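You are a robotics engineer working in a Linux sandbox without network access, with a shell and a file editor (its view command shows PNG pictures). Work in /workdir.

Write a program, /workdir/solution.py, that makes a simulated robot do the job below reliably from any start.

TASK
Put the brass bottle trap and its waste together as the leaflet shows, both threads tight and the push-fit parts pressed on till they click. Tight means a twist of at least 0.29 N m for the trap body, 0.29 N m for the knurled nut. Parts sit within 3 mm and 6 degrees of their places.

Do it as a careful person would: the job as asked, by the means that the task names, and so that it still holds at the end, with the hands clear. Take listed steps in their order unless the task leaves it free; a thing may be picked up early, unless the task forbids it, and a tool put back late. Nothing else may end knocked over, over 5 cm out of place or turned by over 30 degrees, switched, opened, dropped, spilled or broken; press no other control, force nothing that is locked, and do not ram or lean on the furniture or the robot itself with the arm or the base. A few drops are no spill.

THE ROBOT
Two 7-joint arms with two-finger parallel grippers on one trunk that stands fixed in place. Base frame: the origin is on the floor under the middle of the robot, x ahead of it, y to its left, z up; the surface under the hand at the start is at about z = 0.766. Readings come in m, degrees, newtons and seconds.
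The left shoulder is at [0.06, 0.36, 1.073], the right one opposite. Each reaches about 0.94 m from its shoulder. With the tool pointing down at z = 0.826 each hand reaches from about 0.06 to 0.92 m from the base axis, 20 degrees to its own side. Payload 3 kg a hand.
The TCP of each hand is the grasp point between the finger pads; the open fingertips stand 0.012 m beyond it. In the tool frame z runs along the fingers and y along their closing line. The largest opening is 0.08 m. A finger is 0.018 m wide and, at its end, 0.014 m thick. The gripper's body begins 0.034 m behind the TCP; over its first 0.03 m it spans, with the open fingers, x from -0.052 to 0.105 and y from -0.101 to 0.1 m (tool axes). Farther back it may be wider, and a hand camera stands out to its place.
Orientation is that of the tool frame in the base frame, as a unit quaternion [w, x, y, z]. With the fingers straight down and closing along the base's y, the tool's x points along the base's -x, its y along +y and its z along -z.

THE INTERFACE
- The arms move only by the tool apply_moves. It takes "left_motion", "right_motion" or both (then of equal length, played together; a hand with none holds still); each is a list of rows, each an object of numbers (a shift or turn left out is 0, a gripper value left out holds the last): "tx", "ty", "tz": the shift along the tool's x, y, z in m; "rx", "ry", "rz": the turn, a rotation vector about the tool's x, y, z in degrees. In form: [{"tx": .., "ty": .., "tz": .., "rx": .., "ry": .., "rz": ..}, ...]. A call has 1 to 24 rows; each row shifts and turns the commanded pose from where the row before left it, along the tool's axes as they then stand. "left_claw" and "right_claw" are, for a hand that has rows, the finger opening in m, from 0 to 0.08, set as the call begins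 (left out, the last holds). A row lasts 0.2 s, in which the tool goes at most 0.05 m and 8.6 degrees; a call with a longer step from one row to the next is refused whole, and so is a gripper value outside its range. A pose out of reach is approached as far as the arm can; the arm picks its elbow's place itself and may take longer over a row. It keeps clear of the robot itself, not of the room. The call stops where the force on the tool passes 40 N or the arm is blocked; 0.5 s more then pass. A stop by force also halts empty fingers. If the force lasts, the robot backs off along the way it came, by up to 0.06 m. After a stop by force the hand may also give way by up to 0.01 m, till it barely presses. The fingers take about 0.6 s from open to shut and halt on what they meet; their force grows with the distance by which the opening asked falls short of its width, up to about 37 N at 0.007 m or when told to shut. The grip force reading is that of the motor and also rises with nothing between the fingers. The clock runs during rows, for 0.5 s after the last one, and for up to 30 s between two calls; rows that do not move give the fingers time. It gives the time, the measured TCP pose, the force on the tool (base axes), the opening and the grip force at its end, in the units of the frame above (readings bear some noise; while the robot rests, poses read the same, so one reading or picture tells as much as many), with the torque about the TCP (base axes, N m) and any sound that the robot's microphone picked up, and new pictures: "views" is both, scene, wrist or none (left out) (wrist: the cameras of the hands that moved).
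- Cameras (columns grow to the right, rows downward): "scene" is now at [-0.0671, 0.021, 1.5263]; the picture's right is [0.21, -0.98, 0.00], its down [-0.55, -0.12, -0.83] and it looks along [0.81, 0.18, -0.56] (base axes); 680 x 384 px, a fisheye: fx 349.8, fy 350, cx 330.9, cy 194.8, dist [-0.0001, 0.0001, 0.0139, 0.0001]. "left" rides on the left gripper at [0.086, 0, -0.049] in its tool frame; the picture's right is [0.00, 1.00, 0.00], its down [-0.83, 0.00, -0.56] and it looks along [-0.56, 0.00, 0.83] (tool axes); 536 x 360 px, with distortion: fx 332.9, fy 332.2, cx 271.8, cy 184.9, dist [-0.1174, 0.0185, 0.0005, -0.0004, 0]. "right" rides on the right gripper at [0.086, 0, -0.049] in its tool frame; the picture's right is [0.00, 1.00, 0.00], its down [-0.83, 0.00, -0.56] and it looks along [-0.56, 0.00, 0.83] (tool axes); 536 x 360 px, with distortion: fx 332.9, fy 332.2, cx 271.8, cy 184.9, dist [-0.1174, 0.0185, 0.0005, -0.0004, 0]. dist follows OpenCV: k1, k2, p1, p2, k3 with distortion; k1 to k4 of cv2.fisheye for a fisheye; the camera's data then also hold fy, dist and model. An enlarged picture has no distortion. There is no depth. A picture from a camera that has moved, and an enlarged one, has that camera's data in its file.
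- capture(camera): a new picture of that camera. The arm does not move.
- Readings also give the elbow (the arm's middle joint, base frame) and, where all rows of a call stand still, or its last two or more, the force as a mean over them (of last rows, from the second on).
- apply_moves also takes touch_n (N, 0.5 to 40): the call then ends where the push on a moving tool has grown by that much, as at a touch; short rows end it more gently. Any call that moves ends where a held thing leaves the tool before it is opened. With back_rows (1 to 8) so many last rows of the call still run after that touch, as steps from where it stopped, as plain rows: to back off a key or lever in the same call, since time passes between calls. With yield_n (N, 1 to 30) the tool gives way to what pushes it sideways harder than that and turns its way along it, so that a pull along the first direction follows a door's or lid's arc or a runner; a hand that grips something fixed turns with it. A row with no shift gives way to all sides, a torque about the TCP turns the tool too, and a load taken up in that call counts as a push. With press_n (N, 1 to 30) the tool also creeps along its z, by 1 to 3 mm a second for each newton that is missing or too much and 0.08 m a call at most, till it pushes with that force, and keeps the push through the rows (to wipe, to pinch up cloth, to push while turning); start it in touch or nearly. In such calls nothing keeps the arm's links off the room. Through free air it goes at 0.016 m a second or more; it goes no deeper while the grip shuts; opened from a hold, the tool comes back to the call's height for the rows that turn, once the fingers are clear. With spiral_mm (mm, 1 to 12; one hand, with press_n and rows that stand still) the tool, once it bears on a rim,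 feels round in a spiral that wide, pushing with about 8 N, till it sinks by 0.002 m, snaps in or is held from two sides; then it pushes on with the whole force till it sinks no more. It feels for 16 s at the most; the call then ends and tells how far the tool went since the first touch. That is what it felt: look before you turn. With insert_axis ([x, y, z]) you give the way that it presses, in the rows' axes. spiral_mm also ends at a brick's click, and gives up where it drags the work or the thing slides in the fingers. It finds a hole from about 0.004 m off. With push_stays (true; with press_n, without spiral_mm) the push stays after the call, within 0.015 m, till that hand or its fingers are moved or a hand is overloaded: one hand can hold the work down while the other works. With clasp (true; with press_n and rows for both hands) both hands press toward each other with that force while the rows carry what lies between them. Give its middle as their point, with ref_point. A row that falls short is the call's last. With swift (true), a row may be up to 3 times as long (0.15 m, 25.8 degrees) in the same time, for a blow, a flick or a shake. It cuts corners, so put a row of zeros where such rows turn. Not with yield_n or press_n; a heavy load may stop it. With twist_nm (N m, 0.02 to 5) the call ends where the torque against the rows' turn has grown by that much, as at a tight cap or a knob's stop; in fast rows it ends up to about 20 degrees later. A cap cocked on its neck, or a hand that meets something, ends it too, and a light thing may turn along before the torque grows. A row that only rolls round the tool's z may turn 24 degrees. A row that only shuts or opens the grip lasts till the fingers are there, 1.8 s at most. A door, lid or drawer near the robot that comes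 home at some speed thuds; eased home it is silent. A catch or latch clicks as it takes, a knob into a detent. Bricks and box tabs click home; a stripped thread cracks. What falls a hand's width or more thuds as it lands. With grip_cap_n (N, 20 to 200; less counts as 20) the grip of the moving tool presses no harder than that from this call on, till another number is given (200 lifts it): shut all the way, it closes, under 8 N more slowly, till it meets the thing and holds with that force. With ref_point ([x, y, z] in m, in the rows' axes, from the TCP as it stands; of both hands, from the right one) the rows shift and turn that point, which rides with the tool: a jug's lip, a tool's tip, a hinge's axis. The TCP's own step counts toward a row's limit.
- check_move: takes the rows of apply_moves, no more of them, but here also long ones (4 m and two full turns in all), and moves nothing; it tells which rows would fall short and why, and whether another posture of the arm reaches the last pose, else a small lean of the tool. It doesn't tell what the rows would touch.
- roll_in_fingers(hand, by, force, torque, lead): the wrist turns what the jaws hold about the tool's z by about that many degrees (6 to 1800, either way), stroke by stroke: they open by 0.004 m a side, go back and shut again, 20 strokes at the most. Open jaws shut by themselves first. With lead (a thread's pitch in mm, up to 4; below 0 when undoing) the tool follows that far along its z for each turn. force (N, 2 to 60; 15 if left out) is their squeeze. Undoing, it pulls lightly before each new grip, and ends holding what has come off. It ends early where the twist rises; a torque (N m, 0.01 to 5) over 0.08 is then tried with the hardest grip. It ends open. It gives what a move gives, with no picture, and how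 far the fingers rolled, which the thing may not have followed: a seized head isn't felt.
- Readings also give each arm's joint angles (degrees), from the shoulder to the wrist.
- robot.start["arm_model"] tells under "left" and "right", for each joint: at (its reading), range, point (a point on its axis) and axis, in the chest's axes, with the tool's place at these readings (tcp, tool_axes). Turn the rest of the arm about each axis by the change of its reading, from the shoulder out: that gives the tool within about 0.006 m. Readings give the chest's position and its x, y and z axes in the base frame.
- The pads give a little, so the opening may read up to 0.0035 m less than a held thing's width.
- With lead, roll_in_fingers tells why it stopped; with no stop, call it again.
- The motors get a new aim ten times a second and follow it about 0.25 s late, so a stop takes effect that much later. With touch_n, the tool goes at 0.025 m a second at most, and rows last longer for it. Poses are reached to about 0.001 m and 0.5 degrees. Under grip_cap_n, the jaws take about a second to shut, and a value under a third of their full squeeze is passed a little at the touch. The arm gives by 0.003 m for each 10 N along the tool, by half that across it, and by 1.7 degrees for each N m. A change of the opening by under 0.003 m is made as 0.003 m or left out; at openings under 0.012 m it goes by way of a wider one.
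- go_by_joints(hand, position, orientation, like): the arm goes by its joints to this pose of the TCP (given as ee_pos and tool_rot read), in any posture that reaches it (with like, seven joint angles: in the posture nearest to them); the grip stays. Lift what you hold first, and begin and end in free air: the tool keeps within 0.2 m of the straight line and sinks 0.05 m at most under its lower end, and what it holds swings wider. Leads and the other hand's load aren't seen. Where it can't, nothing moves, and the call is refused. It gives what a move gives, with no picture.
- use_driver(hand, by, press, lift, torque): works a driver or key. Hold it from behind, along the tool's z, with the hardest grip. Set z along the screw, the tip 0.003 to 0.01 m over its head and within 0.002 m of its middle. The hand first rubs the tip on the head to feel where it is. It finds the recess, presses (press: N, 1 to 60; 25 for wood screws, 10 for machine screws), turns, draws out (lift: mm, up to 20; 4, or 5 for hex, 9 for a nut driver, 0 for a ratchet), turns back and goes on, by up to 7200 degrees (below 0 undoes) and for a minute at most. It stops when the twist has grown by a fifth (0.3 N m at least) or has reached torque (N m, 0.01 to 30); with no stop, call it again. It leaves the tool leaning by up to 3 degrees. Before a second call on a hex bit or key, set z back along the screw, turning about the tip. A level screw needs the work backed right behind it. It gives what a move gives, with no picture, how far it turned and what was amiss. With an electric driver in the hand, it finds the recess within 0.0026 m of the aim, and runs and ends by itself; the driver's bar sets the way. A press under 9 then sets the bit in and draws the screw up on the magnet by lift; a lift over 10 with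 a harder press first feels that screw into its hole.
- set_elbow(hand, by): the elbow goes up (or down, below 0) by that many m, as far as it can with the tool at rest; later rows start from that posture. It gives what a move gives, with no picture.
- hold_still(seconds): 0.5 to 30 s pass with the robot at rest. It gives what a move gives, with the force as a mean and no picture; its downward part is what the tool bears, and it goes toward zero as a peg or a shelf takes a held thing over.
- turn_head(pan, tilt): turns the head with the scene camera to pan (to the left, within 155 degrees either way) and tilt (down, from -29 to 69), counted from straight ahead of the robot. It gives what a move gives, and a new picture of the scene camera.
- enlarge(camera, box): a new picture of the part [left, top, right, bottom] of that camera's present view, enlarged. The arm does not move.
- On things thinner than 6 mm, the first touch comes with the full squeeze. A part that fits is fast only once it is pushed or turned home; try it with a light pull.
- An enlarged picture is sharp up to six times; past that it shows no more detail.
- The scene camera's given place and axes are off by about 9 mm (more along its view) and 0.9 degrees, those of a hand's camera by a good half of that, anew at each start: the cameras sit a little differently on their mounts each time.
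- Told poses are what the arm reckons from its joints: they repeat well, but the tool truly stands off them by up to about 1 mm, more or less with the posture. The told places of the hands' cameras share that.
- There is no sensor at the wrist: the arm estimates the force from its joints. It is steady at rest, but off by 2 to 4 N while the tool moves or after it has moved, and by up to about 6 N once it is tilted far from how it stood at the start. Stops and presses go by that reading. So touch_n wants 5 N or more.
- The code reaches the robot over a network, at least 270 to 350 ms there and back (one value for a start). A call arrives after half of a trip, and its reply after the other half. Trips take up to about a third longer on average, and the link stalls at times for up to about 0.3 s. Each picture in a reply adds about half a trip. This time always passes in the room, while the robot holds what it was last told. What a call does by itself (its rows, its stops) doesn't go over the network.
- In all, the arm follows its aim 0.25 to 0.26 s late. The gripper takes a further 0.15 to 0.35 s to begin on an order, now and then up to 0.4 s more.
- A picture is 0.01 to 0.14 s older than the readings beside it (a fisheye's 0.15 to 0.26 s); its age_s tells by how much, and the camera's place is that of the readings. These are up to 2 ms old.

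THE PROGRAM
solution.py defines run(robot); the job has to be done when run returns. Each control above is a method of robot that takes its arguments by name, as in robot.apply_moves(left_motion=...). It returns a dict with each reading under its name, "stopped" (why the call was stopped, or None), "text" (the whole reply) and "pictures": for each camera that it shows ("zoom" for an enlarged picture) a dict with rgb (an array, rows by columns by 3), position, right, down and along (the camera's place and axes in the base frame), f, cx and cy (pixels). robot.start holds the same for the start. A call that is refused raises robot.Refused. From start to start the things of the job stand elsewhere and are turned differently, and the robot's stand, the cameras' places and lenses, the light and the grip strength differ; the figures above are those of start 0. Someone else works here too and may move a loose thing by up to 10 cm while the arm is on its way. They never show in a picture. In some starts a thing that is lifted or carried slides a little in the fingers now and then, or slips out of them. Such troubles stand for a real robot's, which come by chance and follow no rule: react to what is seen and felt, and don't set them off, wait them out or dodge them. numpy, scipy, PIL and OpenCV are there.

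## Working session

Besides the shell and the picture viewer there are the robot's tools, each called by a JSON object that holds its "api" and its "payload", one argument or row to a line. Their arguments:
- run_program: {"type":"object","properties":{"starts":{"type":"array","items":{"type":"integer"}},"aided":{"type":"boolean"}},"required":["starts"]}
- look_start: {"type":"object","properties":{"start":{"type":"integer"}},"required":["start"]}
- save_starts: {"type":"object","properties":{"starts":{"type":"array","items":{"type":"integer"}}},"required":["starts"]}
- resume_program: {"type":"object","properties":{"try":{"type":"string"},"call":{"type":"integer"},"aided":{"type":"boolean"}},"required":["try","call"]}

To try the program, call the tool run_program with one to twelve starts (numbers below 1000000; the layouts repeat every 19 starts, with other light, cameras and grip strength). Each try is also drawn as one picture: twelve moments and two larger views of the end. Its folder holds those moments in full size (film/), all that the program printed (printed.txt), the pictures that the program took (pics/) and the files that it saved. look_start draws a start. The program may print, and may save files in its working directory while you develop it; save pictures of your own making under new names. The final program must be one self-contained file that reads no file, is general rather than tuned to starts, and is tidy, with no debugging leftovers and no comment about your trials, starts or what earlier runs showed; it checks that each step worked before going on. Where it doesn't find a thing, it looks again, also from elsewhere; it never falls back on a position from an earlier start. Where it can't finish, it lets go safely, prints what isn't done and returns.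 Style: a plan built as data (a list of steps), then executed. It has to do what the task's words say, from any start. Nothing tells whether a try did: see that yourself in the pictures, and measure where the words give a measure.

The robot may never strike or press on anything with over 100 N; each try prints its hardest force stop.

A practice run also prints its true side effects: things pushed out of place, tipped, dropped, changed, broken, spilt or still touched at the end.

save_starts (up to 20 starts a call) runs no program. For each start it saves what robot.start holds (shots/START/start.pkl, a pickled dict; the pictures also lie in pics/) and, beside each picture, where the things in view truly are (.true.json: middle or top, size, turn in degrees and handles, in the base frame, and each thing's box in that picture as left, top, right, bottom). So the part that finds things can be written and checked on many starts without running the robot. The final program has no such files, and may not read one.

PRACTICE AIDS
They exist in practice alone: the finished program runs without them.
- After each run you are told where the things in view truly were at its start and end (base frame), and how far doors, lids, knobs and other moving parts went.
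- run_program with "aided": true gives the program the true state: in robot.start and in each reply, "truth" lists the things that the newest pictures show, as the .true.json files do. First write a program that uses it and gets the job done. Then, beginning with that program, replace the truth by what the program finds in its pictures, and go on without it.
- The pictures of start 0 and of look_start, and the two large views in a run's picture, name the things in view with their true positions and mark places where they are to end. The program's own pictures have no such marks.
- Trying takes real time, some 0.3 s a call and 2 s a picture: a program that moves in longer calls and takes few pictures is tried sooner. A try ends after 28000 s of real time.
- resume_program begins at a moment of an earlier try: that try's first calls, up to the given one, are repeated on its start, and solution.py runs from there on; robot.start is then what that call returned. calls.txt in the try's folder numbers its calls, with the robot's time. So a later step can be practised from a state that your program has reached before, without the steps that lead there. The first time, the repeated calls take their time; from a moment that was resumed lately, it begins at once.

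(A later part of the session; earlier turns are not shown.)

```bash
cd /workdir/src; cat g_fit.py
```

```text
CLICK_FORCE = 31       # N
PINCH_BULGE = 0.5 * MM  # a ring held by its wall looks that much farther from the fingers than it is


@dataclass
class Grip:
    """A planned grip: the way in, the tool's pose in the part's frame and the fingers' opening."""
    way: Option
    tool: np.ndarray
    opening: float
    by_wall: bool
    final: bool  # whether the part can be put on the trap in this grip


def grip_on(part, pose, ground, yaw, tilt):
    """The tool's pose in the part's frame for a grip, or None if the pads would not get hold."""
    dip = FINGERTIP * np.cos(np.radians(tilt)) + 0.009 * abs(np.sin(np.radians(tilt)))
    grip = tool_pose(Z * max(part.pinch * MM, part.tips * MM + dip), yaw, tilt) @ shift(-Y * part.wall * MM)
    down = -(pose @ grip)[2, 2]
    if down < 0.5:
        return None
    tips = apply(pose @ grip, np.array([[-0.009, 0, FINGERTIP], [0.009, 0, FINGERTIP]]))
    grip = grip @ shift(-Z * max(0, ground + 1.2 * MM - tips[:, 2].min()) / down)
    contact = apply(inverse(grip), Z * part.pinch * MM)
    return grip if abs(contact[0]) < 0.007 and contact[2] < 0.011 else None


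def grip_cost(hand, pose, tool):
    """A good grip is from above, with level jaws, and lets the camera see what lies under the part."""
    under = unit(apply(inverse(tool @ hand.mount) @ pose, -Z * HOVER * MM))
    return ((180 - lean_of(tool)) / 35) ** 2 + 20 * tool[2, 1] ** 2 + 1.5 * (abs(under[1]) > 0.43)


def way_in(tool):
    """The tool's poses on the way to a grip, in it and after the lift."""
    return [tool @ shift(-Z * 0.08), tool @ shift(-Z * 0.03), tool, shift(Z * 0.04) @ tool]


def fingertips_at(point, yaw, tilt):
    """The tool's pose with the lower edges of its fingertips either side of a point."""
    return tool_pose(point, yaw, tilt) @ shift([-0.009 * np.sign(round(tilt / 10)), 0, -FINGERTIP])


class Fitter(Bench):
    """Putting the parts on the trap."""

    def __init__(self, robot):
        super().__init__(robot)
        self.origin = None
        self.failed_grips = []

    def put_on(self, step):
        astray = self.origin and not self.hand.load and step.part not in self.room.loose
        if not (astray and self.settle(step)):
            if not self.hand.load:
                self.take(step)
            self.insert(step)
            if not self.settle(step):
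                raise Trouble("it is not seen on the trap")
        self.origin, self.failed_grips = None, []
        self.sounds.clear()

    def placings(self, step, held):
        """The ways to bring a held part down on the trap, from where the camera sees past it."""
        eye = (inverse(held) @ self.hand.mount)[:3, 3]
        sight = np.hypot(*eye[:2]) * HOVER / (HOVER + max(0, eye[2] / MM))
        aside = shift(-unit(eye * [1, 1, 0]) * max(0, step.part.shape.radius + 0.004 - sight))
        lowest = step.mouth + 2 if step.part.wall else step.release  # a finger inside a ring stops on the rim
        return [Option(0, [self.room.on_axis(step.mouth + HOVER, heading) @ aside @ inverse(held),
                           self.room.on_axis(step.mouth + 3, heading) @ inverse(held),
                           self.room.on_axis(lowest, heading) @ inverse(held)])
                for heading in (YAWS if step.heading is None else [step.heading])]

    def plan_grip(self, step):
        """Choose a hand that can both take the part and put it on. Gives the grip, or None."""
        part, room = step.part, self.room
        poses = [room.loose[part]]
        if part.reversible and lean_of(poses[0]) > 45:
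            poses.append(poses[0] @ turn(X * 180, part.shape.centre))
        ground = room.ground(part.middle(poses[0]))[2]
        on_trap = room.rise_of(part, poses[0]) > 0.03
        if part.wall and (on_trap or lean_of(poses[0]) > 20):
            return None
        snug, opening = (part, *room.fitted) if on_trap else (part,), opening_for(part, 14)
        best, limit = None, np.inf
        for tilt, pose in itertools.product((0,) if part.wall else TILTS, poses):
            grips = [grip_on(part, pose, ground, yaw, tilt) for yaw in range(0, 360, 5)]
            tools = [pose @ grip for grip in grips if grip is not None]
            options = [Option(abs(tilt) / 60 + grip_cost(self.hand, pose, tool) + self.tried(tool), way_in(tool))
                       for tool in tools]
            for hand in sorted(self.hands, key=lambda hand: hand is not self.hand):
                extra = 0 if hand is self.hand else 0.2
                taking = best_option(room, hand.arm, hand.joints, options, hand_balls(opening), snug, limit - extra)
                if taking is None:
                    continue
                grip = inverse(pose) @ taking.path[2]
                placings = self.placings(replace(step, heading=None), inverse(grip))
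                placing = best_option(room, hand.arm, taking.joints, placings, hand_balls(opening_for(part, 10)),
                                      room.fitted, limit - extra - taking.cost)
                if placing:
                    best = hand, pose, Grip(taking, grip, opening, by_wall=bool(part.wall), final=True)
                    limit = taking.cost + placing.cost + extra
        if best is None:
            return None
        self.hand, room.loose[part], grip = best
        return grip

    def plan_pinch(self, step):
        """Choose a hand that can pinch the part's wall, only to move it. Gives the grip, or None."""
        part, room, options = step.part, self.room, []
        core = apply(room.loose[part], part.core())
        ways = unit(np.roll(core, 1, axis=0) - np.roll(core, -1, axis=0))
        for (point, way), yaw, tilt in itertools.product(zip(core[::2], ways[::2]), YAWS, (0, 25, -25)):
            tool = fingertips_at(point, yaw, tilt)
            for shallow, depth in enumerate((0.005, 0.002, 0)) if abs(way @ tool[:3, 1]) < 0.15 else ():
                down = shift(-Z * min(depth, point[2] - room.ground(point)[2] - 1.5 * MM)) @ tool
                cost = abs(tilt) / 25 + (core[:, 2].max() - point[2]) / 0.004 + shallow
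                options.append(Option(cost + self.tried(down), way_in(down)))
        if min(part.rim()):
            return self.grip_to_move(part, options, np.ptp(part.rim()) + 0.014, by_wall=True)

    def plan_clasp(self, step):
        """Choose a hand that can take the part across its middle, only to move it. Gives the grip, or None."""
        part, room, options = step.part, self.room, []
        pose = room.loose[part]
        point = part.middle(pose)
        point[2] = max(point[2] - 0.01, room.ground(point)[2] + 2 * MM)
        for yaw, tilt in itertools.product(YAWS, (0, 25, -25)):
            tool = fingertips_at(point, yaw, tilt)
            skew = np.sin(2 * np.arccos(np.clip(tool[:3, 1] @ pose[:3, 2], -1, 1))) ** 2
            options.append(Option(abs(tilt) / 25 + 4 * skew + self.tried(tool), way_in(tool)))
        if not part.wall:
            return self.grip_to_move(part, options, min(0.08, 2 * part.shape.reach + 0.01), by_wall=False)

    def grip_to_move(self, part, options, opening, by_wall):
        with suppress(Trouble):
            option = self.choose(options, opening, (part, *self.room.fitted))
            return Grip(option, inverse(self.room.loose[part]) @ option.path[2], opening, by_wall, final=False)

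    def tried(self, tool):
        """The cost of a grip for the times that the fingers have closed there, along that line, in vain."""
        return 1.5 * sum(abs(tool[:3, 1] @ other[:3, 1]) > 0.85 and np.linalg.norm((tool - other)[:3, 3]) < 0.03
                         for other in self.failed_grips)

    def choose_grip(self, step):
        """A grip to put the part on with, or one to move it first if it lies badly. None if there is neither."""
        part, pose = step.part, self.room.loose[step.part]
        misses = sum(np.linalg.norm(other[:3, 3] - part.middle(pose)) < 0.05 for other in self.failed_grips)
        plans = [self.plan_grip, self.plan_pinch, self.plan_clasp]
        first = (misses // 2 + bool(part.wall and lean_of(pose) > 5)) % len(plans)
        return next(filter(None, (plan(step) for plan in plans[first:] + plans[:first])), None)

    def close_in(self, step):
        """Bring the open hand up to the part, looking at it from afar and from near. Gives the grip."""
        part, room = step.part, self.room
        for _ in range(6):
            if part not in room.loose:
                self.find(part)
            grip = self.choose_grip(step)
            pose, hand = room.loose[part], self.hand
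            if grip is None or not self.gets_to(grip.way):
                self.failed_grips += [pose @ grip.tool] if grip else []
                self.look_again_at(part)
                continue
            hand.open(grip.opening)
            seen = self.examine(part)
            if (seen is None or not agree(part, pose, seen, 0.015)
                    or room.hand_clearance((seen @ grip.tool)[None], hand.balls(), (part, *room.fitted)) < -2 * MM):
                continue
            pose, tool = seen, seen @ grip.tool
            hand.glide(tool @ shift(-Z * (0.026 + max(0, part.highest(pose) - tool[2, 3]))))
            seen = self.examine(part)
            if seen is not None and agree(part, pose, seen, 0.004):
                return grip
            hand.glide(tool @ shift(-Z * 0.08))
        if part in room.loose:
            self.misses.append((part, room.loose.pop(part)))
        raise Trouble("no hand gets at it")

    def take(self, step):
        part, room = step.part, self.room
        grip = self.close_in(step)
        hand, tool = self.hand, room.loose[part] @ grip.tool
        self.failed_grips.append(tool)
        near = tool @ shift(-Z * np.linalg.norm((hand.pose - tool)[:3, 3]))
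        hand.glide(near)
        if grip.by_wall and grip.final:
            self.dip_into_ring(tool)
        else:
            hand.feel(tool, 7, 0.004 if grip.final else 0.002)
        short = apply(inverse(hand.measured), tool[:3, 3])[2]
        if short > (0.003 if grip.final else 0.006):
            hand.glide(near)
            raise Trouble("the fingers met something on their way down")
        width = hand.shut(200 if grip.final and not part.wall else 20) / MM
        least, most = (part.width - 3.8, part.width + 2) if grip.final else (2, grip.opening / MM - 6)
        if not least < width < most:
            hand.open(grip.opening)
            hand.glide(near)
            raise Trouble(f"the fingers shut to {width:.1f} mm")
        self.origin = part, room.loose.pop(part), tool, hand.joints
        hand.load = part, shift(Z * short * grip.by_wall) @ inverse(grip.tool)
        hand.glide(shift(Z * 0.03) @ hand.pose, 0.015)
        if not grip.final:
            self.set_aside(grip)
            raise Trouble("it first had to be moved to where the fingers can get round it")

    def set_aside(self, grip):
        """Put the held part on a free place of the counter, its top toward the robot.

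        One that hangs by its wall is trailed, so that it comes to lie flat.
        """
        room, hand = self.room, self.hand
        part, held = hand.load
        pose, tilt = hand.pose @ held, np.degrees(np.arcsin(-hand.pose[2, 0]))
        aside = Y * np.sign(part.middle(held)[1]) * np.mean(part.rim()) * grip.by_wall
        trail, tips = 0 * Y, (hand.pose @ inverse(fingertips_at(0 * Z, hand.yaw, tilt)))[2, 3] - part.lowest(pose)
        if grip.by_wall and lean_of(pose) > 20:
            trail, tips = 2 * aside, 0.003
        options = []
        for y, yaw in itertools.product(np.arange(-0.24, 0.17, 0.08), YAWS):
            spot = room.ground(apply(room.kit, np.array([-0.19, y, 0])))
            down = fingertips_at(spot + Z * max(tips, 2 * MM), yaw, tilt) @ shift(-aside)
            crowd = sum(np.linalg.norm(other.middle(place) - spot) < 0.12 for other, place in room.loose.items())
            facing = 0 if grip.by_wall else 2 + 2 * (down @ held)[0, 2]
            options.append(Option(10 * crowd + facing + np.linalg.norm(spot - hand.pose[:3, 3]) / 0.2,
                                  [shift(Z * 0.065) @ down @ shift(trail), down]))
        option = self.choose(options, grip.opening, hands=[hand])
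        self.travel(option)
        with suppress(Trouble):
            hand.feel(option.path[1], 7, 0.004)
        hand.open(grip.opening)
        room.loose[part] = shift(room.ground(apply(option.path[1], aside))) if grip.by_wall else hand.pose @ held
        self.fallen.add(part)
        hand.glide(shift(Z * 0.06) @ hand.pose)

    def dip_into_ring(self, tool):
        """Put a finger into a ring: down to the peg that centres it, or else to just over the ground."""
        tips = apply(tool, Z * FINGERTIP)
        depth = np.clip((tips - self.room.ground(tips))[2] - 2 * MM, 0, 0.005)
        self.hand.feel(shift(Z * 0.003) @ tool, 7, 0.004)
        self.hand.feel(shift(-Z * depth) @ tool, 7, 0.0015)

    def line_up(self, step):
        """Hold the part over the trap, and measure both. Gives its pose at height 0 on the axis."""
        part, room, hand = step.part, self.room, self.hand
        for _ in range(3):
            held = hand.load[1]
            self.travel(self.choose(self.placings(step, held), opening_for(part, 10), room.fitted, [hand]))
            tool, mouth = hand.measured, room.on_axis(step.mouth)[:3, 3]
            pose = tool @ held
            view = hand.look([mouth, pose[:3, 3], apply(pose, Z * part.shape.height)], 0.042)
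            lever, blockers = part.middle(pose) - tool[:3, 3], hand.solids()[:6]
            likely = level(0.003) + [swing(tool[:3, axis], 3, lever) for axis in (0, 1)]
            possible = [slide(np.cross(Z, tool[:3, 1]), 0.008), slide(Z, 0.01), swing(tool[:3, 1], 20, lever)]
            hit = fit(view, part, pose, likely, blockers)
            slid = fit(view, part, pose, possible, blockers)[1]
            score, seen = better(hit, fit(view, part, slid, likely + [slide(Z, 0.002)], blockers))
            if np.linalg.norm((seen - pose)[:3, 3]) > 0.004:
                slight = [(twist, span / 4) for twist, span in likely]
                score, seen = better(search(view, part, pose, slight, 1.2, blockers, rounds=10), (score, seen))
            if score > 0.35:
                hand.load = part, shift(-Y * PINCH_BULGE * bool(part.wall)) @ inverse(tool) @ seen
            self.locate_trap(view, step.onto)
            if lean_of(hand.pose @ hand.load[1]) < 6:
                return room.heading_of(hand.pose @ hand.load[1])
        raise Trouble("it keeps shifting in the fingers")

    def insert(self, step):
        """Lower the held part onto the trap and let go of it."""
        part, room, hand = step.part, self.room, self.hand
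        self.sounds.clear()
        for _ in range(3):
            heading = self.line_up(step)
            held = hand.load[1]
            over, down = (room.on_axis(height, heading) @ inverse(held)
                          for height in (step.mouth + 3, step.release - 3))
            hand.glide(over, 0.015)
            hand.feel(down, 6 if part.wall else 8, 0.001 if part.wall else 0.002)
            if not part.wall and room.height_of(hand.measured @ held) > step.mouth - 2.5:
                hand.play([hand.pose] * 3, press_n=10, spiral_mm=4, insert_axis=(hand.pose[:3, :3].T @ -Z).tolist())
                down = shift(Z * (down - hand.pose)[2, 3]) @ hand.pose
                hand.feel(down, 8)
            if part.wall or room.height_of(hand.measured @ held) < step.mouth - 2.5:
                break
            hand.glide(over)
        else:
            raise Trouble("it does not go on")
        if step.click and step.release == step.rest:
            hand.glide(shift(-Z * 0.011) @ down, MM, touch_n=CLICK_FORCE - 3)
        hand.open(opening_for(part, 9))
        room.fitted[part] = shift(Z * step.rest * MM) @ turn(Z * heading)
        hand.glide(hand.pose @ shift(-Z * 0.06), 0.02)

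    def inspect(self, step):
        """Look at a part on the trap, from a second side if need be. Gives its pose, or None."""
        part, room = step.part, self.room
        seat = room.fitted.pop(part, shift(Z * step.rest * MM))
        top = room.on_axis(step.rest)[:3, 3] + Z * part.shape.height
        centre, radius = top - Z * part.shape.height / 4, part.shape.reach + 0.03
        camera = self.hand.measured @ self.hand.mount
        way = apply(inverse(camera), centre)
        in_sight = unit(way)[2] > 0.9 and way[2] < 0.23 and camera[2, 3] > top[2] + 0.03
        for from_here in (in_sight, False):
            room.fitted[part] = seat
            if not from_here:
                over = room.on_axis(max(step.mouth, room.height_of(shift(top))))[:3, 3]
                self.look_down_on(over, yaw=-50 if self.hand.yaw > 0 else 50)
            pose = self.find_on_trap(self.hand.look(centre, radius), step)
            if pose is not None:
                room.fitted[part] = shift(Z * step.rest * MM) @ turn(Z * room.heading_of(pose))
                return pose
        return None

    def find_on_trap(self, view, step):
        """The pose of the part in a picture of the trap: in its seat, or else hung up over it."""
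        part, room = step.part, self.room
        self.locate_trap(view, step.onto)
        seat = room.kit @ room.fitted.pop(part)
        blockers, mask = self.hand.solids() + room.stack(), view.coloured(part.colour, COLOURS_ON_TRAP)

        def rated(score, pose):
            share = coverage(view, part, [pose], mask, blockers)[0]
            return score * min(1, share / (0.8 if part.colour == "brass" else 0.6)), pose

        def possible(poses):
            if part.hooks:
                return room.clearance(np.array([apply(pose, part.core()) for pose in poses]), MM / 10) > 0
            return [part.lowest(pose) > seat[2, 3] - 1.5 * MM for pose in poses]

        turning = [swing(Z, 12)] if part.extras else []
        score, pose = fit(view, part, seat, [slide(Z, 0.0015)] + level(0.0005) + turning, blockers)
        sight = part.middle(pose) - view.eye
        seated = rated(score, shift(sight * max(0, (seat - pose)[2, 3]) / sight[2]) @ pose)
        starts = self.perches(step, seat)
        if part.hooks:
            starts = np.array(starts)[possible(starts)]
            starts = starts[np.argsort(-coverage(view, part, starts, mask, blockers))[:50]]
        blur = blurs_for(view, part, part.middle(seat))[0]
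        rough = [rated(*search(view, part, pose, [slide(Z, 0.004)] + leaning(pose, 10), blur, blockers))
                 for pose in starts]
        hung = [rated(*fit(view, part, pose, [slide(Z, 0.002)] + level(0.002) + leaning(pose, 5), blockers))
                for _, pose in unlike(part, rough, 5, 0.003, 8)]
        hung = [hit for hit in hung if possible([hit[1]])[0]]
        score, pose = better(seated, max(hung, key=lambda hit: hit[0], default=seated))
        return pose if score > 0.4 else None

    def perches(self, step, seat):
        """Poses in which a part may hang up over its seat; a ring may also hook on the rim."""
        part, bore = step.part, step.part.shape.section[:, 0].min()
        poses = [shift(Z * rise * MM) @ seat @ turn(lean, part.shape.centre)
                 for rise in np.arange(3, step.mouth - step.rest + 8, 8)
                 for lean in (0 * X, *(20 * circle(1, 0.8)))[:9 if part.shape.height < 0.02 else 1]]
        for lean, slack, heading in itertools.product(part.hooks, (0, 0.0035, 0.007), range(0, 360, 20)):
            out, down = bore * (1 - np.cos(np.radians(lean))) + slack, bore * np.sin(np.radians(lean))
            poses += [self.room.on_axis(step.mouth, heading) @ shift([out, 0, -drop]) @ turn(Y * lean)
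                      @ shift(-part.shape.centre) for drop in np.arange(down, -0.004, -0.004)]
        return poses

    def settle(self, step):
        """Press a part down till it sits in its place and has clicked. Tells whether it is on the trap."""
        part, room, felt_down = step.part, self.room, 0
        for presses in range(4):
            pose = self.inspect(step)
            if pose is None:
                return False
            height, lean = room.height_of(pose) - step.rest, lean_of(pose)
            seated = (height < 4 or felt_down) and lean < max(step.lean, 10 * (felt_down > 1))
            clicked = any("snap" in sound or "click" in sound for sound in self.sounds)
            if seated and (clicked or not step.click or felt_down > 1):
                return True
            if presses == 3 or lean > 40:
                break
            felt = self.press(step, pose, presses)
            if seated and felt < -3.5:
                del room.fitted[part]
                return False
            felt_down += abs(felt) < 1.6
        del room.fitted[part]
        room.loose[part] = pose
        raise Trouble("it does not go down to its seat")

    def press(self, step, pose, presses):
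        """Press a part down with the fingertips, one on its higher side. Gives its felt height over its rest."""
        part, room, lean = step.part, self.room, lean_of(pose)
        opening, ledge = part.ledge[0] * MM, step.rest + part.ledge[1]
        top = max(ledge, room.height_of(shift(Z * part.highest(pose)))) + 5
        low_side = heading_of(room.kit[:3, :3].T @ pose[:3, 2]) + 90 * presses * (lean < 8)
        options = []
        for yaw, tilt in itertools.product(YAWS, (0, 15, -15, -62, -75)):
            above, down = (room.on_axis(height) @ fingertips_at(0 * Z, yaw, tilt) for height in (top, ledge + 1))
            cost = abs(tilt) / 15 + min(5, lean / 3) * abs(np.cos(np.radians(yaw - low_side)))
            options.append(Option(cost, [above @ shift(-Z * 0.04), above, down]))
        option = self.choose(options, opening, room.fitted)
        self.travel(option)
        hand, kit = self.hand, room.kit
        hand.open(opening)
        self.locate_trap(hand.look(part.middle(pose), part.shape.reach + 0.03), step.onto)
        away, above, down = (room.kit @ inverse(kit) @ tool for tool in option.path)
        hand.glide(above, 0.02)
        over_rim = top - max(ledge, step.mouth) - 2
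        if lean > 8 and over_rim > 8:
            self.level_out(part, room.kit @ inverse(kit) @ pose, over_rim * MM)
        if step.click:
            hand.glide(shift(-Z * 0.022) @ down, 1.25 * MM, touch_n=CLICK_FORCE)
        else:
            hand.glide(shift(-Z * 0.014) @ down, MM, touch_n=12)
        felt = (hand.measured - down)[2, 3] / MM + 1
        hand.glide(above, 0.02)
        hand.glide(away @ shift(-Z * 0.02))
        return felt

    def level_out(self, part, pose, depth):
        """Meet the high side of a hooked part, which stands nearer to the axis, and follow it down and out."""
        hand, radius = self.hand, part.ledge[0] * MM / 2
        high = apply(pose, unit(pose[2, :3] * [1, 1, 0]) * radius + Z * part.ledge[1] * MM)
        way, end = unit(pose[:3, 2] * [1, 1, 0]), shift(-Z * depth) @ hand.pose
        hand.glide(shift(way * ((high - self.room.kit[:3, 3]) @ way + radius + 0.002)) @ hand.pose)
        if hand.glide(end, MM, touch_n=8):
            hand.glide(shift((end - hand.pose)[:3, 3] * [1, 1, 0]) @ hand.pose, MM)

    def recover(self):
        """After trouble: put down what is held where it came from, and let go."""
        hand, room = self.hand, self.room
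        if hand.load:
            part, pose, tool, joints = self.origin
            self.gets_to(Option(0, [shift(Z * 0.04) @ tool], joints))
            hand.feel(shift(Z * (tool - hand.pose)[2, 3]) @ hand.pose, 7)
            room.loose[part] = hand.pose @ inverse(tool) @ pose
        elif self.origin and self.origin[0] not in (*room.loose, *room.fitted):
            part, pose, tool, _ = self.origin
            self.fallen.add(part)
            if not hand.opening and np.linalg.norm((hand.pose - tool)[:2, 3]) < 0.02:
                room.loose[part] = pose
            elif not hand.opening and np.linalg.norm((hand.pose - room.kit)[:2, 3]) > 0.13:
                self.origin = None  # too far off for it to have fallen on the trap
        if not hand.opening:
            hand.open(min(0.08, hand.reading("gripper_width") + 0.01))
            hand.glide(hand.pose @ shift(-Z * 0.05), 0.02, touch_n=12)


def opening_for(part, play):
    return min(0.08, (part.width + play) * MM)
```

```bash
cd /workdir/src; cat h_screw.py i_plan.py; cat ../dev/hook.py ../dev/tort.py; cat ../dev/sm.sh
```

```text
PITCH = 2.0    # mm
TURNS = 3
TIGHT = 0.32   # N m: over the twist asked, as the arm only estimates it
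AIM = 0.5      # N m
STIFF = 0.055  # N m by which the twist grows for each degree once the seal bears


class Plumber(Fitter):
    """Screwing the threaded parts tight."""

    def __init__(self, robot):
        super().__init__(robot)
        self.turned = {}

    def screw_tight(self, step):
        part, room = step.part, self.room
        self.turned.setdefault(part, 0.0)
        tool, span = self.take_up_strokes(step)
        hand, posture, roll = self.hand, self.hand.joints, lean_of(tool) > 179

        def at(angle, turned):
            """The tool at an angle along its stroke, when the part has been turned so far."""
            height = part.seat + PITCH * max(0, TURNS - turned / 360)
            return room.on_axis(height, -angle) @ tool

        def sweep(first, last, per_row, driving):
            angles = np.linspace(first, last, int(abs(last - first) / per_row) + 2)[1:]
            hand.play([at(angle, self.turned[part] + driving * (angle - first)) for angle in angles])
            self.turned[part] += driving * (last - first)
            return last

        angle, twists = 0.0, [0.0]
        while not is_tight(twists) and len(twists) < 16:
            if angle > span - 14:
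                angle = sweep(angle, 0, 22 if roll else 8.3, False)
                if abs(hand.joints - posture).max() > 5:  # the elbow creeps from stroke to stroke
                    with suppress(self.robot.Refused):
                        hand.swing_to(hand.pose, posture)
            if abs(hand.shut(step.squeeze) / MM - part.width + 1) > 3:
                hand.open(opening_for(part, 10))
                raise Trouble("the fingers do not get hold of it")
            free = 360 * TURNS - 6 - self.turned[part]
            if free > 3:
                angle = sweep(angle, min(span, angle + free), 12 if roll else 8.3, True)
                hand.open(opening_for(part, 10))
            else:
                angle = sweep(angle, angle + max(4.5, 2 + (AIM - max(0, twists[-1])) / STIFF), 2, True)
                twists.append(self.let_go_and_weigh(part))
        if not roll:
            sweep(angle, 0, 8.3, False)
        hand.glide(hand.pose @ shift(-Z * 0.05), 0.02)
        if not is_tight(twists):
            raise Trouble(f"the twist is only {twists[-1]:.2f} N m")
        self.check_thread(step)

    def let_go_and_weigh(self, part):
        """The twist that the fingers hold: the drop in the torque as they open."""
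        hand = self.hand
        held = hand.reading("moment")[2]
        hand.open(opening_for(part, 10))
        hand.play([hand.pose] * 3)
        return held - hand.reading("moment")[2]

    def take_up_strokes(self, step):
        """Bring a hand round the part, at the beginning of the longest stroke that it can make.

        Gives the tool's pose there in the frame of the part, and the stroke's angle.
        """
        part, room = step.part, self.room
        height = part.seat + PITCH * max(0, TURNS - self.turned[part] / 360)
        room.fitted[part] = shift(Z * (height * MM - room.fitted[part][2, 3])) @ room.fitted[part]
        options = []
        for span, tilt, yaw in itertools.product(step.strokes, step.tilts, YAWS):
            tool = tool_pose(Z * step.grip * MM, yaw, tilt)
            tool = shift(-0.004 * tool[:3, 2] * [1, 1, 0]) @ tool
            arc = [room.on_axis(height, -angle) @ tool for angle in np.linspace(0, span, 7)]
            options.append(Option(250 / span + abs(tilt - step.tilts[0]) / 30, [arc[0] @ shift(-Z * 0.05), *arc]))
        option = self.choose(options, opening_for(part, 10), room.fitted)
        self.travel(option)
        tool = inverse(room.on_axis(height)) @ option.path[1]
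        span = 6 * -rotation_of(option.path[2] @ inverse(option.path[1]))[2]
        self.hand.open(opening_for(part, 10))
        self.locate_trap(self.hand.look(part.middle(room.pose_of(part)), part.shape.reach + 0.03), part)
        if self.hand.feel(room.on_axis(height) @ tool, 8, 0.005):
            self.hand.glide(option.path[0])
            raise Trouble("the fingers met something on their way in")
        return tool, span

    def check_thread(self, step):
        """Check in a picture that the part has gone all the way down its thread."""
        part, room = step.part, self.room
        room.fitted[part] = seat = shift(Z * part.seat * MM) @ turn(Z * (step.heading or 0))
        pose = self.inspect(PutOn(part, step.onto, part.seat + 8, part.seat, part.seat))
        room.fitted.setdefault(part, seat)
        if pose is None or room.height_of(pose) > part.seat + 2.5:
            raise Trouble("it is not screwed home")


def is_tight(twists):
    """Whether the twist was enough in three grips, or in two and well over that in one of them."""
    return sum((twist > TIGHT) + (twist > AIM - 0.05) / 2 for twist in twists) > 2


# ---------------------------------------------------------------- the plan

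@dataclass
class Prepare:
    words: str
    action: str

    def do(self, plumber):
        getattr(plumber, self.action)()


@dataclass
class PutOn:
    """Put a part on the trap. The heights are those of its foot over the board, in mm."""
    part: Part
    onto: Part
    mouth: float            # where it first meets the trap if it is off the axis
    release: float          # how far it is carried down
    rest: float             # where it comes to rest
    click: bool = False
    heading: float = None
    lean: float = 4.5       # the most it may lean there, until the next part presses it flat

    @property
    def words(self):
        return f"put the {self.part.name} on the {self.onto.name}" + " till it clicks" * self.click

    def do(self, plumber):
        plumber.put_on(self)


@dataclass
class Screw:
    """Screw a part tight, gripped so many mm over its foot, with one of the tilts and strokes."""
    part: Part
    onto: Part
    grip: float
    tilts: tuple
    strokes: tuple
    squeeze: float = 200
    heading: float = None

    @property
    def words(self):
        return f"screw the {self.part.name} tight"

    def do(self, plumber):
        plumber.screw_tight(self)


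PLAN = [
    Prepare("find the bottle", "find_kit"),
    Prepare("measure the bottle's place", "measure_kit"),
    Prepare("find the parts", "find_parts"),
    PutOn(BLACK_SEAL, BOTTLE, mouth=83, release=81.5, rest=66),
    PutOn(BODY, BOTTLE, mouth=83, release=77, rest=77, heading=-82),
    Screw(BODY, BOTTLE, grip=67, tilts=(0,), strokes=(180, 140, 100), heading=-90),
    PutOn(TUBE, BODY, mouth=137, release=93, rest=93),
    PutOn(WASHER, TUBE, mouth=203, release=166, rest=137, lean=14),
    PutOn(NUT, TUBE, mouth=187, release=164, rest=134),
    Screw(NUT, BODY, grip=13, tilts=(-62, -72, -82), strokes=(100, 80, 60), squeeze=30),
    PutOn(WASTE, TUBE, mouth=203, release=187, rest=187, click=True),
    PutOn(WHITE_SEAL, WASTE, mouth=237, release=235.5, rest=231),
    PutOn(FLANGE, WASTE, mouth=237, release=234.5, rest=225, click=True),
    PutOn(CATCHER, FLANGE, mouth=243, release=225, rest=225),
    PutOn(DOME, CATCHER, mouth=261, release=251, rest=251, click=True),
    Prepare("take the hands clear", "park_both"),
]
LOOSE_PARTS = [step.part for step in PLAN if isinstance(step, PutOn)]
TRIES = 12


def attempt(plumber, step):
    """Do a step, again if need be. Tells whether it worked."""
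    for _ in range(TRIES):
        try:
            step.do(plumber)
            return True
        except Exception as trouble:
            print(f"Trying to {step.words}: {trouble}")
        try:
            plumber.recover()
        except Exception as trouble:
            print(f"Putting it back: {trouble}")
    return False


def run(robot):
    plumber = Plumber(robot)
    for index, step in enumerate(PLAN):
        if not attempt(plumber, step):
            attempt(plumber, PLAN[-1])
            print("Not done:", "; ".join(step.words for step in PLAN[index:-1] or [step]))
            return
    print("The trap is put together.")

# ================================================================ development hook
import time as _time, pickle as _pickle, traceback as _tb
np.set_printoptions(precision=2, suppress=True, linewidth=250)
_LOG = open("log.txt", "w"); _S = dict(n=0, clock=0, truth=[], pic=0, views=[], p=None)
def _log(*a): print("%4d %5.0f" % (_S["n"], _S["clock"]), *a, file=_LOG, flush=True)
_NAMES = {"bottle": "trap bottle", "flange": "waste flange", "dome": "waste dome"}
def _truth(part):
    for t in _S["truth"] or []:
        if t["name"] == _NAMES.get(part.name, part.name): return "TRUE %s yaw %s tilt %s z %s" % (t["centre"], t["yaw"], t["tilt"], t["foot_top_z"])
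    return ""
def _pose(part, T):
    return "None" if T is None else "mid %s lean %.1f head %.1f foot %.1f" % ((part.middle(T) * 1e3), lean_of(T), heading_of(T[:3, 0]), T[2, 3] * 1e3)
class _Proxy:
    def __init__(s, r): s.r = r; s.start = r.start; s.Refused = r.Refused
    def __getattr__(s, name):
        f = getattr(s.r, name)
        def call(**k):
            if _S["clock"] > _LIMIT: raise _Over()
            try: rep = f(**k)
            except s.r.Refused as e:
                _log("REFUSED", name, str(e)[:300]); raise
            _S["n"] += 1; _S["clock"] = rep.get("clock", _S["clock"])
            if rep.get("truth"): _S["truth"] = rep["truth"]
            h = k.get("hand") or ("left" if "left_motion" in k else "right" if "right_motion" in k else None)
            if h:
                extra = [l for l in rep["text"].split("\n") if not l.startswith(("left_", "right_", "clock", "chest", "head ", "left joints allow", "right joints allow", "stops so far", "stopped in"))]
                T = shift(rep[h + "_ee_pos"]); T[:3, :3] = Rotation.from_quat(np.roll(rep[h + "_tool_rot"], -1)).as_matrix()
                _log("   ", name[:5], h[0], len(k.get(h + "_motion", [])), {a.replace(h, ""): (round(b, 4) if isinstance(b, float) else b) for a, b in k.items() if not isinstance(b, list) and a != "hand"} or "",
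                     T[:3, 3] * 1e3, "y%.1f l%.1f" % (wrapped(heading_of(T[:3, 1]) - 90), 180 - lean_of(T)), "F", rep[h + "_wrist_force"], "M", rep[h + "_moment"], "w%.1f" % (rep[h + "_gripper_width"] * 1e3),
                     "q", np.round(rep[h + "_joint angles"]).astype(int), (rep["stopped"] or "")[:70], extra or "")
            return rep
        return call
_fits = []
_fit0 = fit
def fit(view, part, pose, freedoms, blockers=()):
    hit = _fit0(view, part, pose, freedoms, blockers); _fits.append((view, part, hit[0], hit[1], list(blockers))); return hit
_look0 = Camera.look
def _look(s, *a):
    v = _look0(s, *a); v.n = _S["n"]; v.cam = s.name; _S["view"] = v; return v
Camera.look = _look
def _draw(tag, view, items):
    im = cv2.resize(view.rgb, None, fx=2, fy=2, interpolation=cv2.INTER_CUBIC)
    for part, T, bl in items:
        for u in view.project(outline(view, part, T, bl, 5)[0]): cv2.circle(im, (int((2 * u[0] + .5) * 8), int((2 * u[1] + .5) * 8)), 8, (255, 0, 255), -1, cv2.LINE_AA, shift=3)
    cv2.putText(im, "%d %s" % (view.n, tag), (5, 24), 0, .8, (0, 255, 0), 2); cv2.imwrite("v%04d_%s.jpg" % (view.n, tag.split()[0]), im[..., ::-1], [1, 85])
def _keep(kind, view, **k):
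    view.maps = {}; v = {a: b for a, b in view.__dict__.items()}; _pickle.dump(dict(kind=kind, view=v, truth=_S["truth"], **k), open("k%04d_%s.pkl" % (view.n, kind), "wb"))
def _state(p):
    h = p.hand
    return dict(kit=p.room.kit.copy(), fitted={a.name: b for a, b in p.room.fitted.items()}, loose={a.name: b for a, b in p.room.loose.items()}, tool=h.measured, width=float(h.reading("gripper_width")), load=h.load and (h.load[0].name, h.load[1]))
def _wrap(cls, name, after):
    f = getattr(cls, name)
    def g(s, *a, **k):
        i = len(_fits); st = _state(s) if s.room else None
        try: r = f(s, *a, **k)
        except Trouble as e:
            _log(name, "TROUBLE", e)
            if name == "line_up": after(s, a, None, _fits[i:], st)
            raise
        after(s, a, r, _fits[i:], st); return r
    setattr(cls, name, g)
def _sc(fs, part): return " ".join("%.2f" % f[2] for f in fs if f[1] is part)
def _a_examine(s, a, r, fs, st):
    _log("EXAMINE", a[0].name, _sc(fs, a[0]), _pose(a[0], r), _truth(a[0])); _draw("examine " + a[0].name, _S["view"], [(a[0], fs[-1][3] if r is None else r, fs[-1][4])]); _keep("examine", _S["view"], part=a[0].name, state=st, result=r)
def _a_locate(s, a, r, fs, st): _log("LOCATE", a[1].name, "%.2f" % fs[-1][2], "kit", s.room.kit[:3, 3] * 1e3, "moved", (s.room.kit - st["kit"])[:2, 3] * 1e3, "fine", (s.room.pose_of(a[1]) - fs[-1][3])[:2, 3] * 1e3, _truth(a[1])); _S["loc"] = (fs[-1][1], s.room.pose_of(a[1]), fs[-1][4])
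def _a_line(s, a, r, fs, st):
    part, h = a[0].part, s.hand
    if h.load and fs:
        d = (h.measured @ h.load[1]); e = h.measured @ st["load"][1]
        _log("LINEUP", part.name, _sc(fs, part), "in-hand change", (part.middle(d) - part.middle(e)) * 1e3, "foot", (d - e)[:3, 3] * 1e3, rotation_of(d @ inverse(e)), _pose(part, d), _truth(part))
        _draw("lineup " + part.name, _S["view"], [(part, d, h.solids()[:6]), _S["loc"]]); _keep("lineup", _S["view"], part=part.name, state=st, after=_state(s))
def _a_inspect(s, a, r, fs, st):
    part = a[1].part; _log("INSPECT", part.name, _sc(fs, part), _pose(part, r), "height %.1f" % s.room.height_of(r) if r is not None else "", _truth(part))
    _draw("inspect " + part.name, _S["view"], [(part, fs[-1][3] if r is None else r, fs[-1][4]), _S["loc"]]); _keep("inspect", _S["view"], part=part.name, state=st, after=_state(s), result=r)
def _a_survey(s, a, r, fs, st):
    for part in a[1]: _log("SURVEY", part.name, _pose(part, s.room.loose.get(part)))
    for v in a[0]: _draw("survey", v, [(p, T, []) for p, T in s.room.loose.items()]); _keep("survey", v, state=st)
def _a_cal(s, a, r, fs, st): _log("CAL", a[0].side, _sc(fs, BOTTLE), "kit", s.room.kit[:3, 3] * 1e3, "%.2f" % heading_of(s.room.kit[:3, 0]), a[0].camera.correction[:3, 3] * 1e3, rotation_of(a[0].camera.correction), _truth(BOTTLE))
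_wrap(Bench, "examine", _a_examine); _wrap(Bench, "locate_trap", _a_locate); _wrap(Fitter, "line_up", _a_line); _wrap(Fitter, "find_on_trap", _a_inspect); _wrap(Bench, "survey", _a_survey); _wrap(Bench, "calibrate_from", _a_cal)
_wrap(Bench, "touch_bottle", lambda s, a, r, fs, st: _log("TOUCH lift %.1f" % (r * 1e3)))
_wrap(Plumber, "let_go_and_weigh", lambda s, a, r, fs, st: _log("TWIST %.2f turned %.1f" % (r, s.turned[a[0]]), _truth(a[0])))
_wrap(Fitter, "press", lambda s, a, r, fs, st: _log("PRESSED", a[0].part.name, r))
def _trace(cls):
    f = cls.do
    def g(s, p):
        try: f(s, p)
        except Trouble: raise
        except Exception: _log(_tb.format_exc()); raise
    cls.do = g
for _c in (Prepare, PutOn, Screw): _trace(_c)
cv2.setNumThreads(1)
_attempt0 = attempt
_UNTIL = None
_RESUME = None
_LIMIT = 1700
class _Over(BaseException): pass
def _load(p):
    d = _pickle.load(open("/workdir/runs/%s/step%02d.pkl" % _RESUME, "rb")); st = d["state"]; P = {q.name: q for q in [BOTTLE] + LOOSE_PARTS}
    p.room = Room(st["kit"]); p.room.fitted = {P[a]: b for a, b in st["fitted"].items()}; p.room.loose = {P[a]: b for a, b in st["loose"].items()}
    for i, h in enumerate(p.hands):
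        h.camera.correction, h.pose, h.opening, h.reply = d["corr"][i], d["pose"][i], d["opening"][i], p.robot.r.start
        if h.side == d["side"]: p.hand = h
    p.head_pose, p.turned = d["head"], {P[a]: b for a, b in d["turned"].items()}; _S["n"] = d["n"]
def attempt(p, step):
    if _RESUME and PLAN.index(step) < _RESUME[1]: return True
    if _RESUME and PLAN.index(step) == _RESUME[1] and p.room is None: _load(p)
    if _UNTIL is not None and step is not PLAN[-1] and PLAN.index(step) >= _UNTIL: return False
    _log("=====", PLAN.index(step), step.words, "cpu %.0f" % _time.process_time(), "real %.0f" % (_time.time() - _T0))
    if p.room:
        _pickle.dump(dict(state=_state(p), corr=[h.camera.correction for h in p.hands], grey=[h.camera.grey for h in p.hands] + [p.head.grey], pose=[h.pose for h in p.hands], opening=[h.opening for h in p.hands], side=p.hand.side, head=p.head_pose, turned={a.name: b for a, b in p.turned.items()}, n=_S["n"]), open("step%02d.pkl" % PLAN.index(step), "wb"))
    try: return _attempt0(p, step)
    except Exception:
        _log(_tb.format_exc()); print(_tb.format_exc()[-600:]); return False
_run0 = run
def run(robot):
    r = _Proxy(robot)
    if _RESUME: r.start = _pickle.load(open("/workdir/runs/%s/start.pkl" % _RESUME[0], "rb"))
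    _pickle.dump(dict(r.start), open("start.pkl", "wb"))
    try: _run0(r)
    except _Over: print("DEV TIME LIMIT")
    import resource; _log("END", "cpu %.0f" % _time.process_time(), "real %.0f" % (_time.time() - _T0), "rss %d" % (resource.getrusage(0).ru_maxrss / 1024))
_T0 = _time.time()

_print0 = print
def print(*a, **k):
    if "file" not in k: _log("PRINT", *a)
    _print0(*a, **k)
# ================================================================ development: take, drop and take again
import os as _os
try: _seed = int(_os.getcwd().split("start")[-1])
except Exception: _seed = int(abs(hash(_os.getcwd()))) % 2**31
_rng = np.random.default_rng(_seed)
TRIES = 6
_LIMIT = 900
_RINGS, _OTHERS = 2, 1
def _drop(s, step):
    part, hand, room = step.part, s.hand, s.room
    mode = _rng.choice(["lift", "rise", "swing"], p=[.4, .3, .3]); v = 0 * Z
    top = room.kit[2, 3] + (step.mouth + HOVER) * MM - (hand.pose @ hand.load[1])[2, 3]
    if mode == "lift": hand.glide(shift(-Z * _rng.uniform(0, 0.012)) @ hand.pose); v = Z * 0.006
    else:
        hand.glide(shift(Z * top * (1 if mode == "swing" else _rng.uniform(.4, 1))) @ hand.pose); v = Z * 0.005
        if mode == "swing":
            way = (room.kit - hand.pose)[:3, 3] * [1, 1, 0]; hand.glide(shift(way * _rng.uniform(.05, .45)) @ hand.pose); v = unit(way) * _rng.uniform(0.002, 0.01)
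    v = v + np.r_[_rng.normal(0, 0.0012, 2), 0]
    _log("PRINT DEV drop", part.name, mode, "at", (hand.pose @ hand.load[1])[:3, 3] - room.kit[:3, 3])
    hand.load = None
    hand.play([shift(v * i) @ hand.pose for i in (1, 2, 3)], **{hand.side + "_claw": float(hand.grasped + _rng.uniform(0.004, 0.012))})
    hand.play([hand.pose] * 2)
    hand.play([hand.pose], **{hand.side + "_claw": 0.0})
    s.recover(); s.origin = None
@dataclass
class _Take:
    step: object
    words: str
    drop: bool
    def do(t, s):
        _log("TRUTH", _truth(t.step.part))
        s.take(t.step); _log("PRINT DEV taken")
        if t.drop: _drop(s, t.step)
        else: s.recover(); s.origin, s.failed_grips = None, []
_trace(_Take)
_steps = [q for q in PLAN if isinstance(q, PutOn)]
_order = [q for q in _steps if q.part.pedestal]; _rng.shuffle(_order)
_rest = [q for q in _steps if not q.part.pedestal]; _rng.shuffle(_rest)
_order = [_order[0], _rest[0], _order[1], _rest[1], _order[2]] + _rest[2:]
_new = PLAN[:3]
for q in _order:
    k = _RINGS if q.part.pedestal else _OTHERS
    _new += [_Take(q, "take the %s %d" % (q.part.name.replace(" ", "_"), i), i < k) for i in range(k + 1)]
PLAN[:] = _new + PLAN[-1:]
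def _run0(robot):
    p, bad = Plumber(robot), set()
    for step in PLAN:
        part = getattr(getattr(step, "step", None), "part", None)
        if part in bad: continue
        if not attempt(p, step):
            print("DEV FAILED", step.words, _truth(part) if part else ""); bad.add(part); p.origin, p.failed_grips = None, []
            if part is None: return
#!/bin/bash
# sm.sh RUN [from to] : one-line summary of events per step
awk -v a=${2:-0} -v b=${3:-9999} '$1>=a && $1<=b' /workdir/runs/$1/log.txt | python3 -c "
import sys,re
for l in sys.stdin:
    n=l.split()[0] if l.strip() else ''
    if '=====' in l: m=re.search(r'(\d+) ===== (\d+) (.*) cpu (\d+)',l);print('\n[%s t%s c%s] %s:'%(n,m[1],m[4],' '.join(m[3].split()[2:4])),end=' ')
    elif 'EXAMINE' in l: s=re.findall(r' (\d\.\d\d)',l.split('mid')[0].split('None')[0]);print('E'+max(s,default='')[1:]+('!None' if 'None' in l else ''),end=' ')
    elif 'LINEUP' in l: m=re.search(r'change \[([^\]]*)\].*\] \[([^\]]*)\] mid',l);d=max(abs(float(x)) for x in m[1].split());r=max(abs(float(x)) for x in m[2].split());s=re.findall(r' (\d\.\d\d)',l.split('in-hand')[0]);print('LU%s(%.1f,%.0fd)'%(max(s)[1:],d,r),end=' ')
    elif 'LOCATE' in l: m=re.search(r' (-?\d\.\d\d) kit.*moved \[([^\]]*)\]',l);print('L%s(%.1f)'%(m[1][1:],max(abs(float(x)) for x in m[2].split())),end=' ')
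    elif 'INSPECT' in l: m=re.search(r'lean ([\d.]+).*height ([\d.]+)',l);s=re.findall(r' (\d\.\d\d)',l.split('mid')[0].split('None')[0]);print('I%s'%max(s,default='')[1:]+('(l%s,h%s)'%(m[1],m[2]) if m else '!None'),end=' ')
    elif 'TWIST' in l: m=re.search(r'TWIST (\S+) turned (\d+)',l);print('T%s@%s'%(m[1],m[2]),end=' ')
    elif 'PRESSED' in l: print('PRESS',l.split()[-1],end=' ')
    elif 'PRINT' in l: print('<<%s %s>>'%(n,l.split('PRINT')[1].strip().split(': ')[-1][:70]),end=' ')
    elif 'REFUSED' in l: print('<<%s %s>>'%(n,l.split('REFUSED')[1][:90].strip()),end=' ')
    elif 'SURVEY' in l and 'None' in l: print('nosurvey:'+l.split('SURVEY')[1].split('None')[0].strip(),end=' ')
    elif 'Error' in l: print(l.strip(),end=' ')
    elif 'END' in l: print(l.strip())
    if re.search(r'^ *\d+ +\d+ +(apply|go_by)',l):
        if 'spiral' in l: print('SPIRAL',end=' ')
        for h in re.findall(r'heard: ([^\x27]*)',l): print('('+h+')',end=' ')
        if 'leant' in l or 'blocked' in l: print('!!%s CONTACT'%n,end=' ')
"
```

```bash
cd /workdir; cat dev/t_sur.py; cat dev/ed.py; ls runs | tail -20; grep -n "TRUE\|SURVEY\|EXAMINE" runs/032*309*/log.txt 2>/dev/null | tail -5; ls runs/032* | head
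```

```text
from kk import *
import sys,time
cv2.setNumThreads(1)
run,first,name=sys.argv[1],int(sys.argv[2]),sys.argv[3]
fs=[f for f in sorted(glob.glob('/workdir/runs/%s/k*_survey.pkl'%run)) if int(f[-15:-11])>first][:4]
part=[p for n,p in PARTS.items() if name in n][0];rows=[];ims=[]
for f in fs:
    d=load(f);v=d['view'];st=d['state'];t=truth(d,part)
    b=Fitter.__new__(Fitter);b.room=Room(st['kit']);b.room.fitted={PARTS[a]:T for a,T in st['fitted'].items()};b.fallen={part}
    free=np.ones(v.rgb.shape[:2],np.uint8);v.blank(free,[(p.shape,b.room.pose_of(p)) for p in b.room.fitted])
    hs=b.scan_for(v,part,b.room.spots(),v.coloured(part.colour)*free)
    for s,T in hs:
        if s>.3: rows.append((evidence(v,part,s,T),s,part.middle(T)*1e3,lean_of(T),f[-15:-11]))
    ims.append(draw(v,[(part,T,[]) for s,T in hs if s>.33][:6] or [(part,shift(st['kit'][:3,3]),[])],1))
print(run,name,'TRUE',t and (t['centre'],t['tilt']))
for r in sorted(rows,key=lambda r:-r[0])[:8]: print('  ev %.0f s %.2f %s l%.0f %s'%r)
if 'show' in sys.argv: show(ims,1000)
def sub(f,a,b,n=1):
    s=open('/workdir/src/'+f).read(); assert s.count(a)==n,(f,a,s.count(a)); open('/workdir/src/'+f,'w').write(s.replace(a,b))
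def between(f,a,b,new):
    s=open('/workdir/src/'+f).read(); assert s.count(a)==1,(f,a,s.count(a)); i=s.index(a); j=s.index(b,i+len(a)) if b else len(s)
    open('/workdir/src/'+f,'w').write(s[:i]+new+s[j:])
029_start218
029_start219
029_start220
030_start217
031_start221
031_start222
031_start223
031_start224
031_start225
031_start226
031_start227
031_start228
032_start300
032_start301
032_start302
032_start303
032_start304
032_start307
032_start308
032_start309
265: 269   788 SURVEY white seal mid [564.4   63.31 790.39] lean 50.0 head 0.2 foot 788.5
268: 272   825 EXAMINE white seal 0.12 0.12 0.42 0.16 0.45 0.58 0.16 0.18 None TRUE [0.66, -0.164, 0.784] yaw 125.0 tilt 167 z [0.774, 0.795]
271: 279   834 SURVEY white seal mid [563.95 163.38 790.39] lean 50.0 head 0.7 foot 788.5
274: 282   871 EXAMINE white seal 0.12 0.15 None TRUE [0.66, -0.164, 0.784] yaw 125.0 tilt 167 z [0.774, 0.795]
277: 289   880 SURVEY white seal mid [564.53 -19.   790.39] lean 50.0 head 0.0 foot 788.5
runs/032_start300:
calls.txt
film
film.png
k0033_survey.pkl
k0034_survey.pkl
k0035_survey.pkl
k0036_survey.pkl
k0040_examine.pkl
k0042_examine.pkl
```

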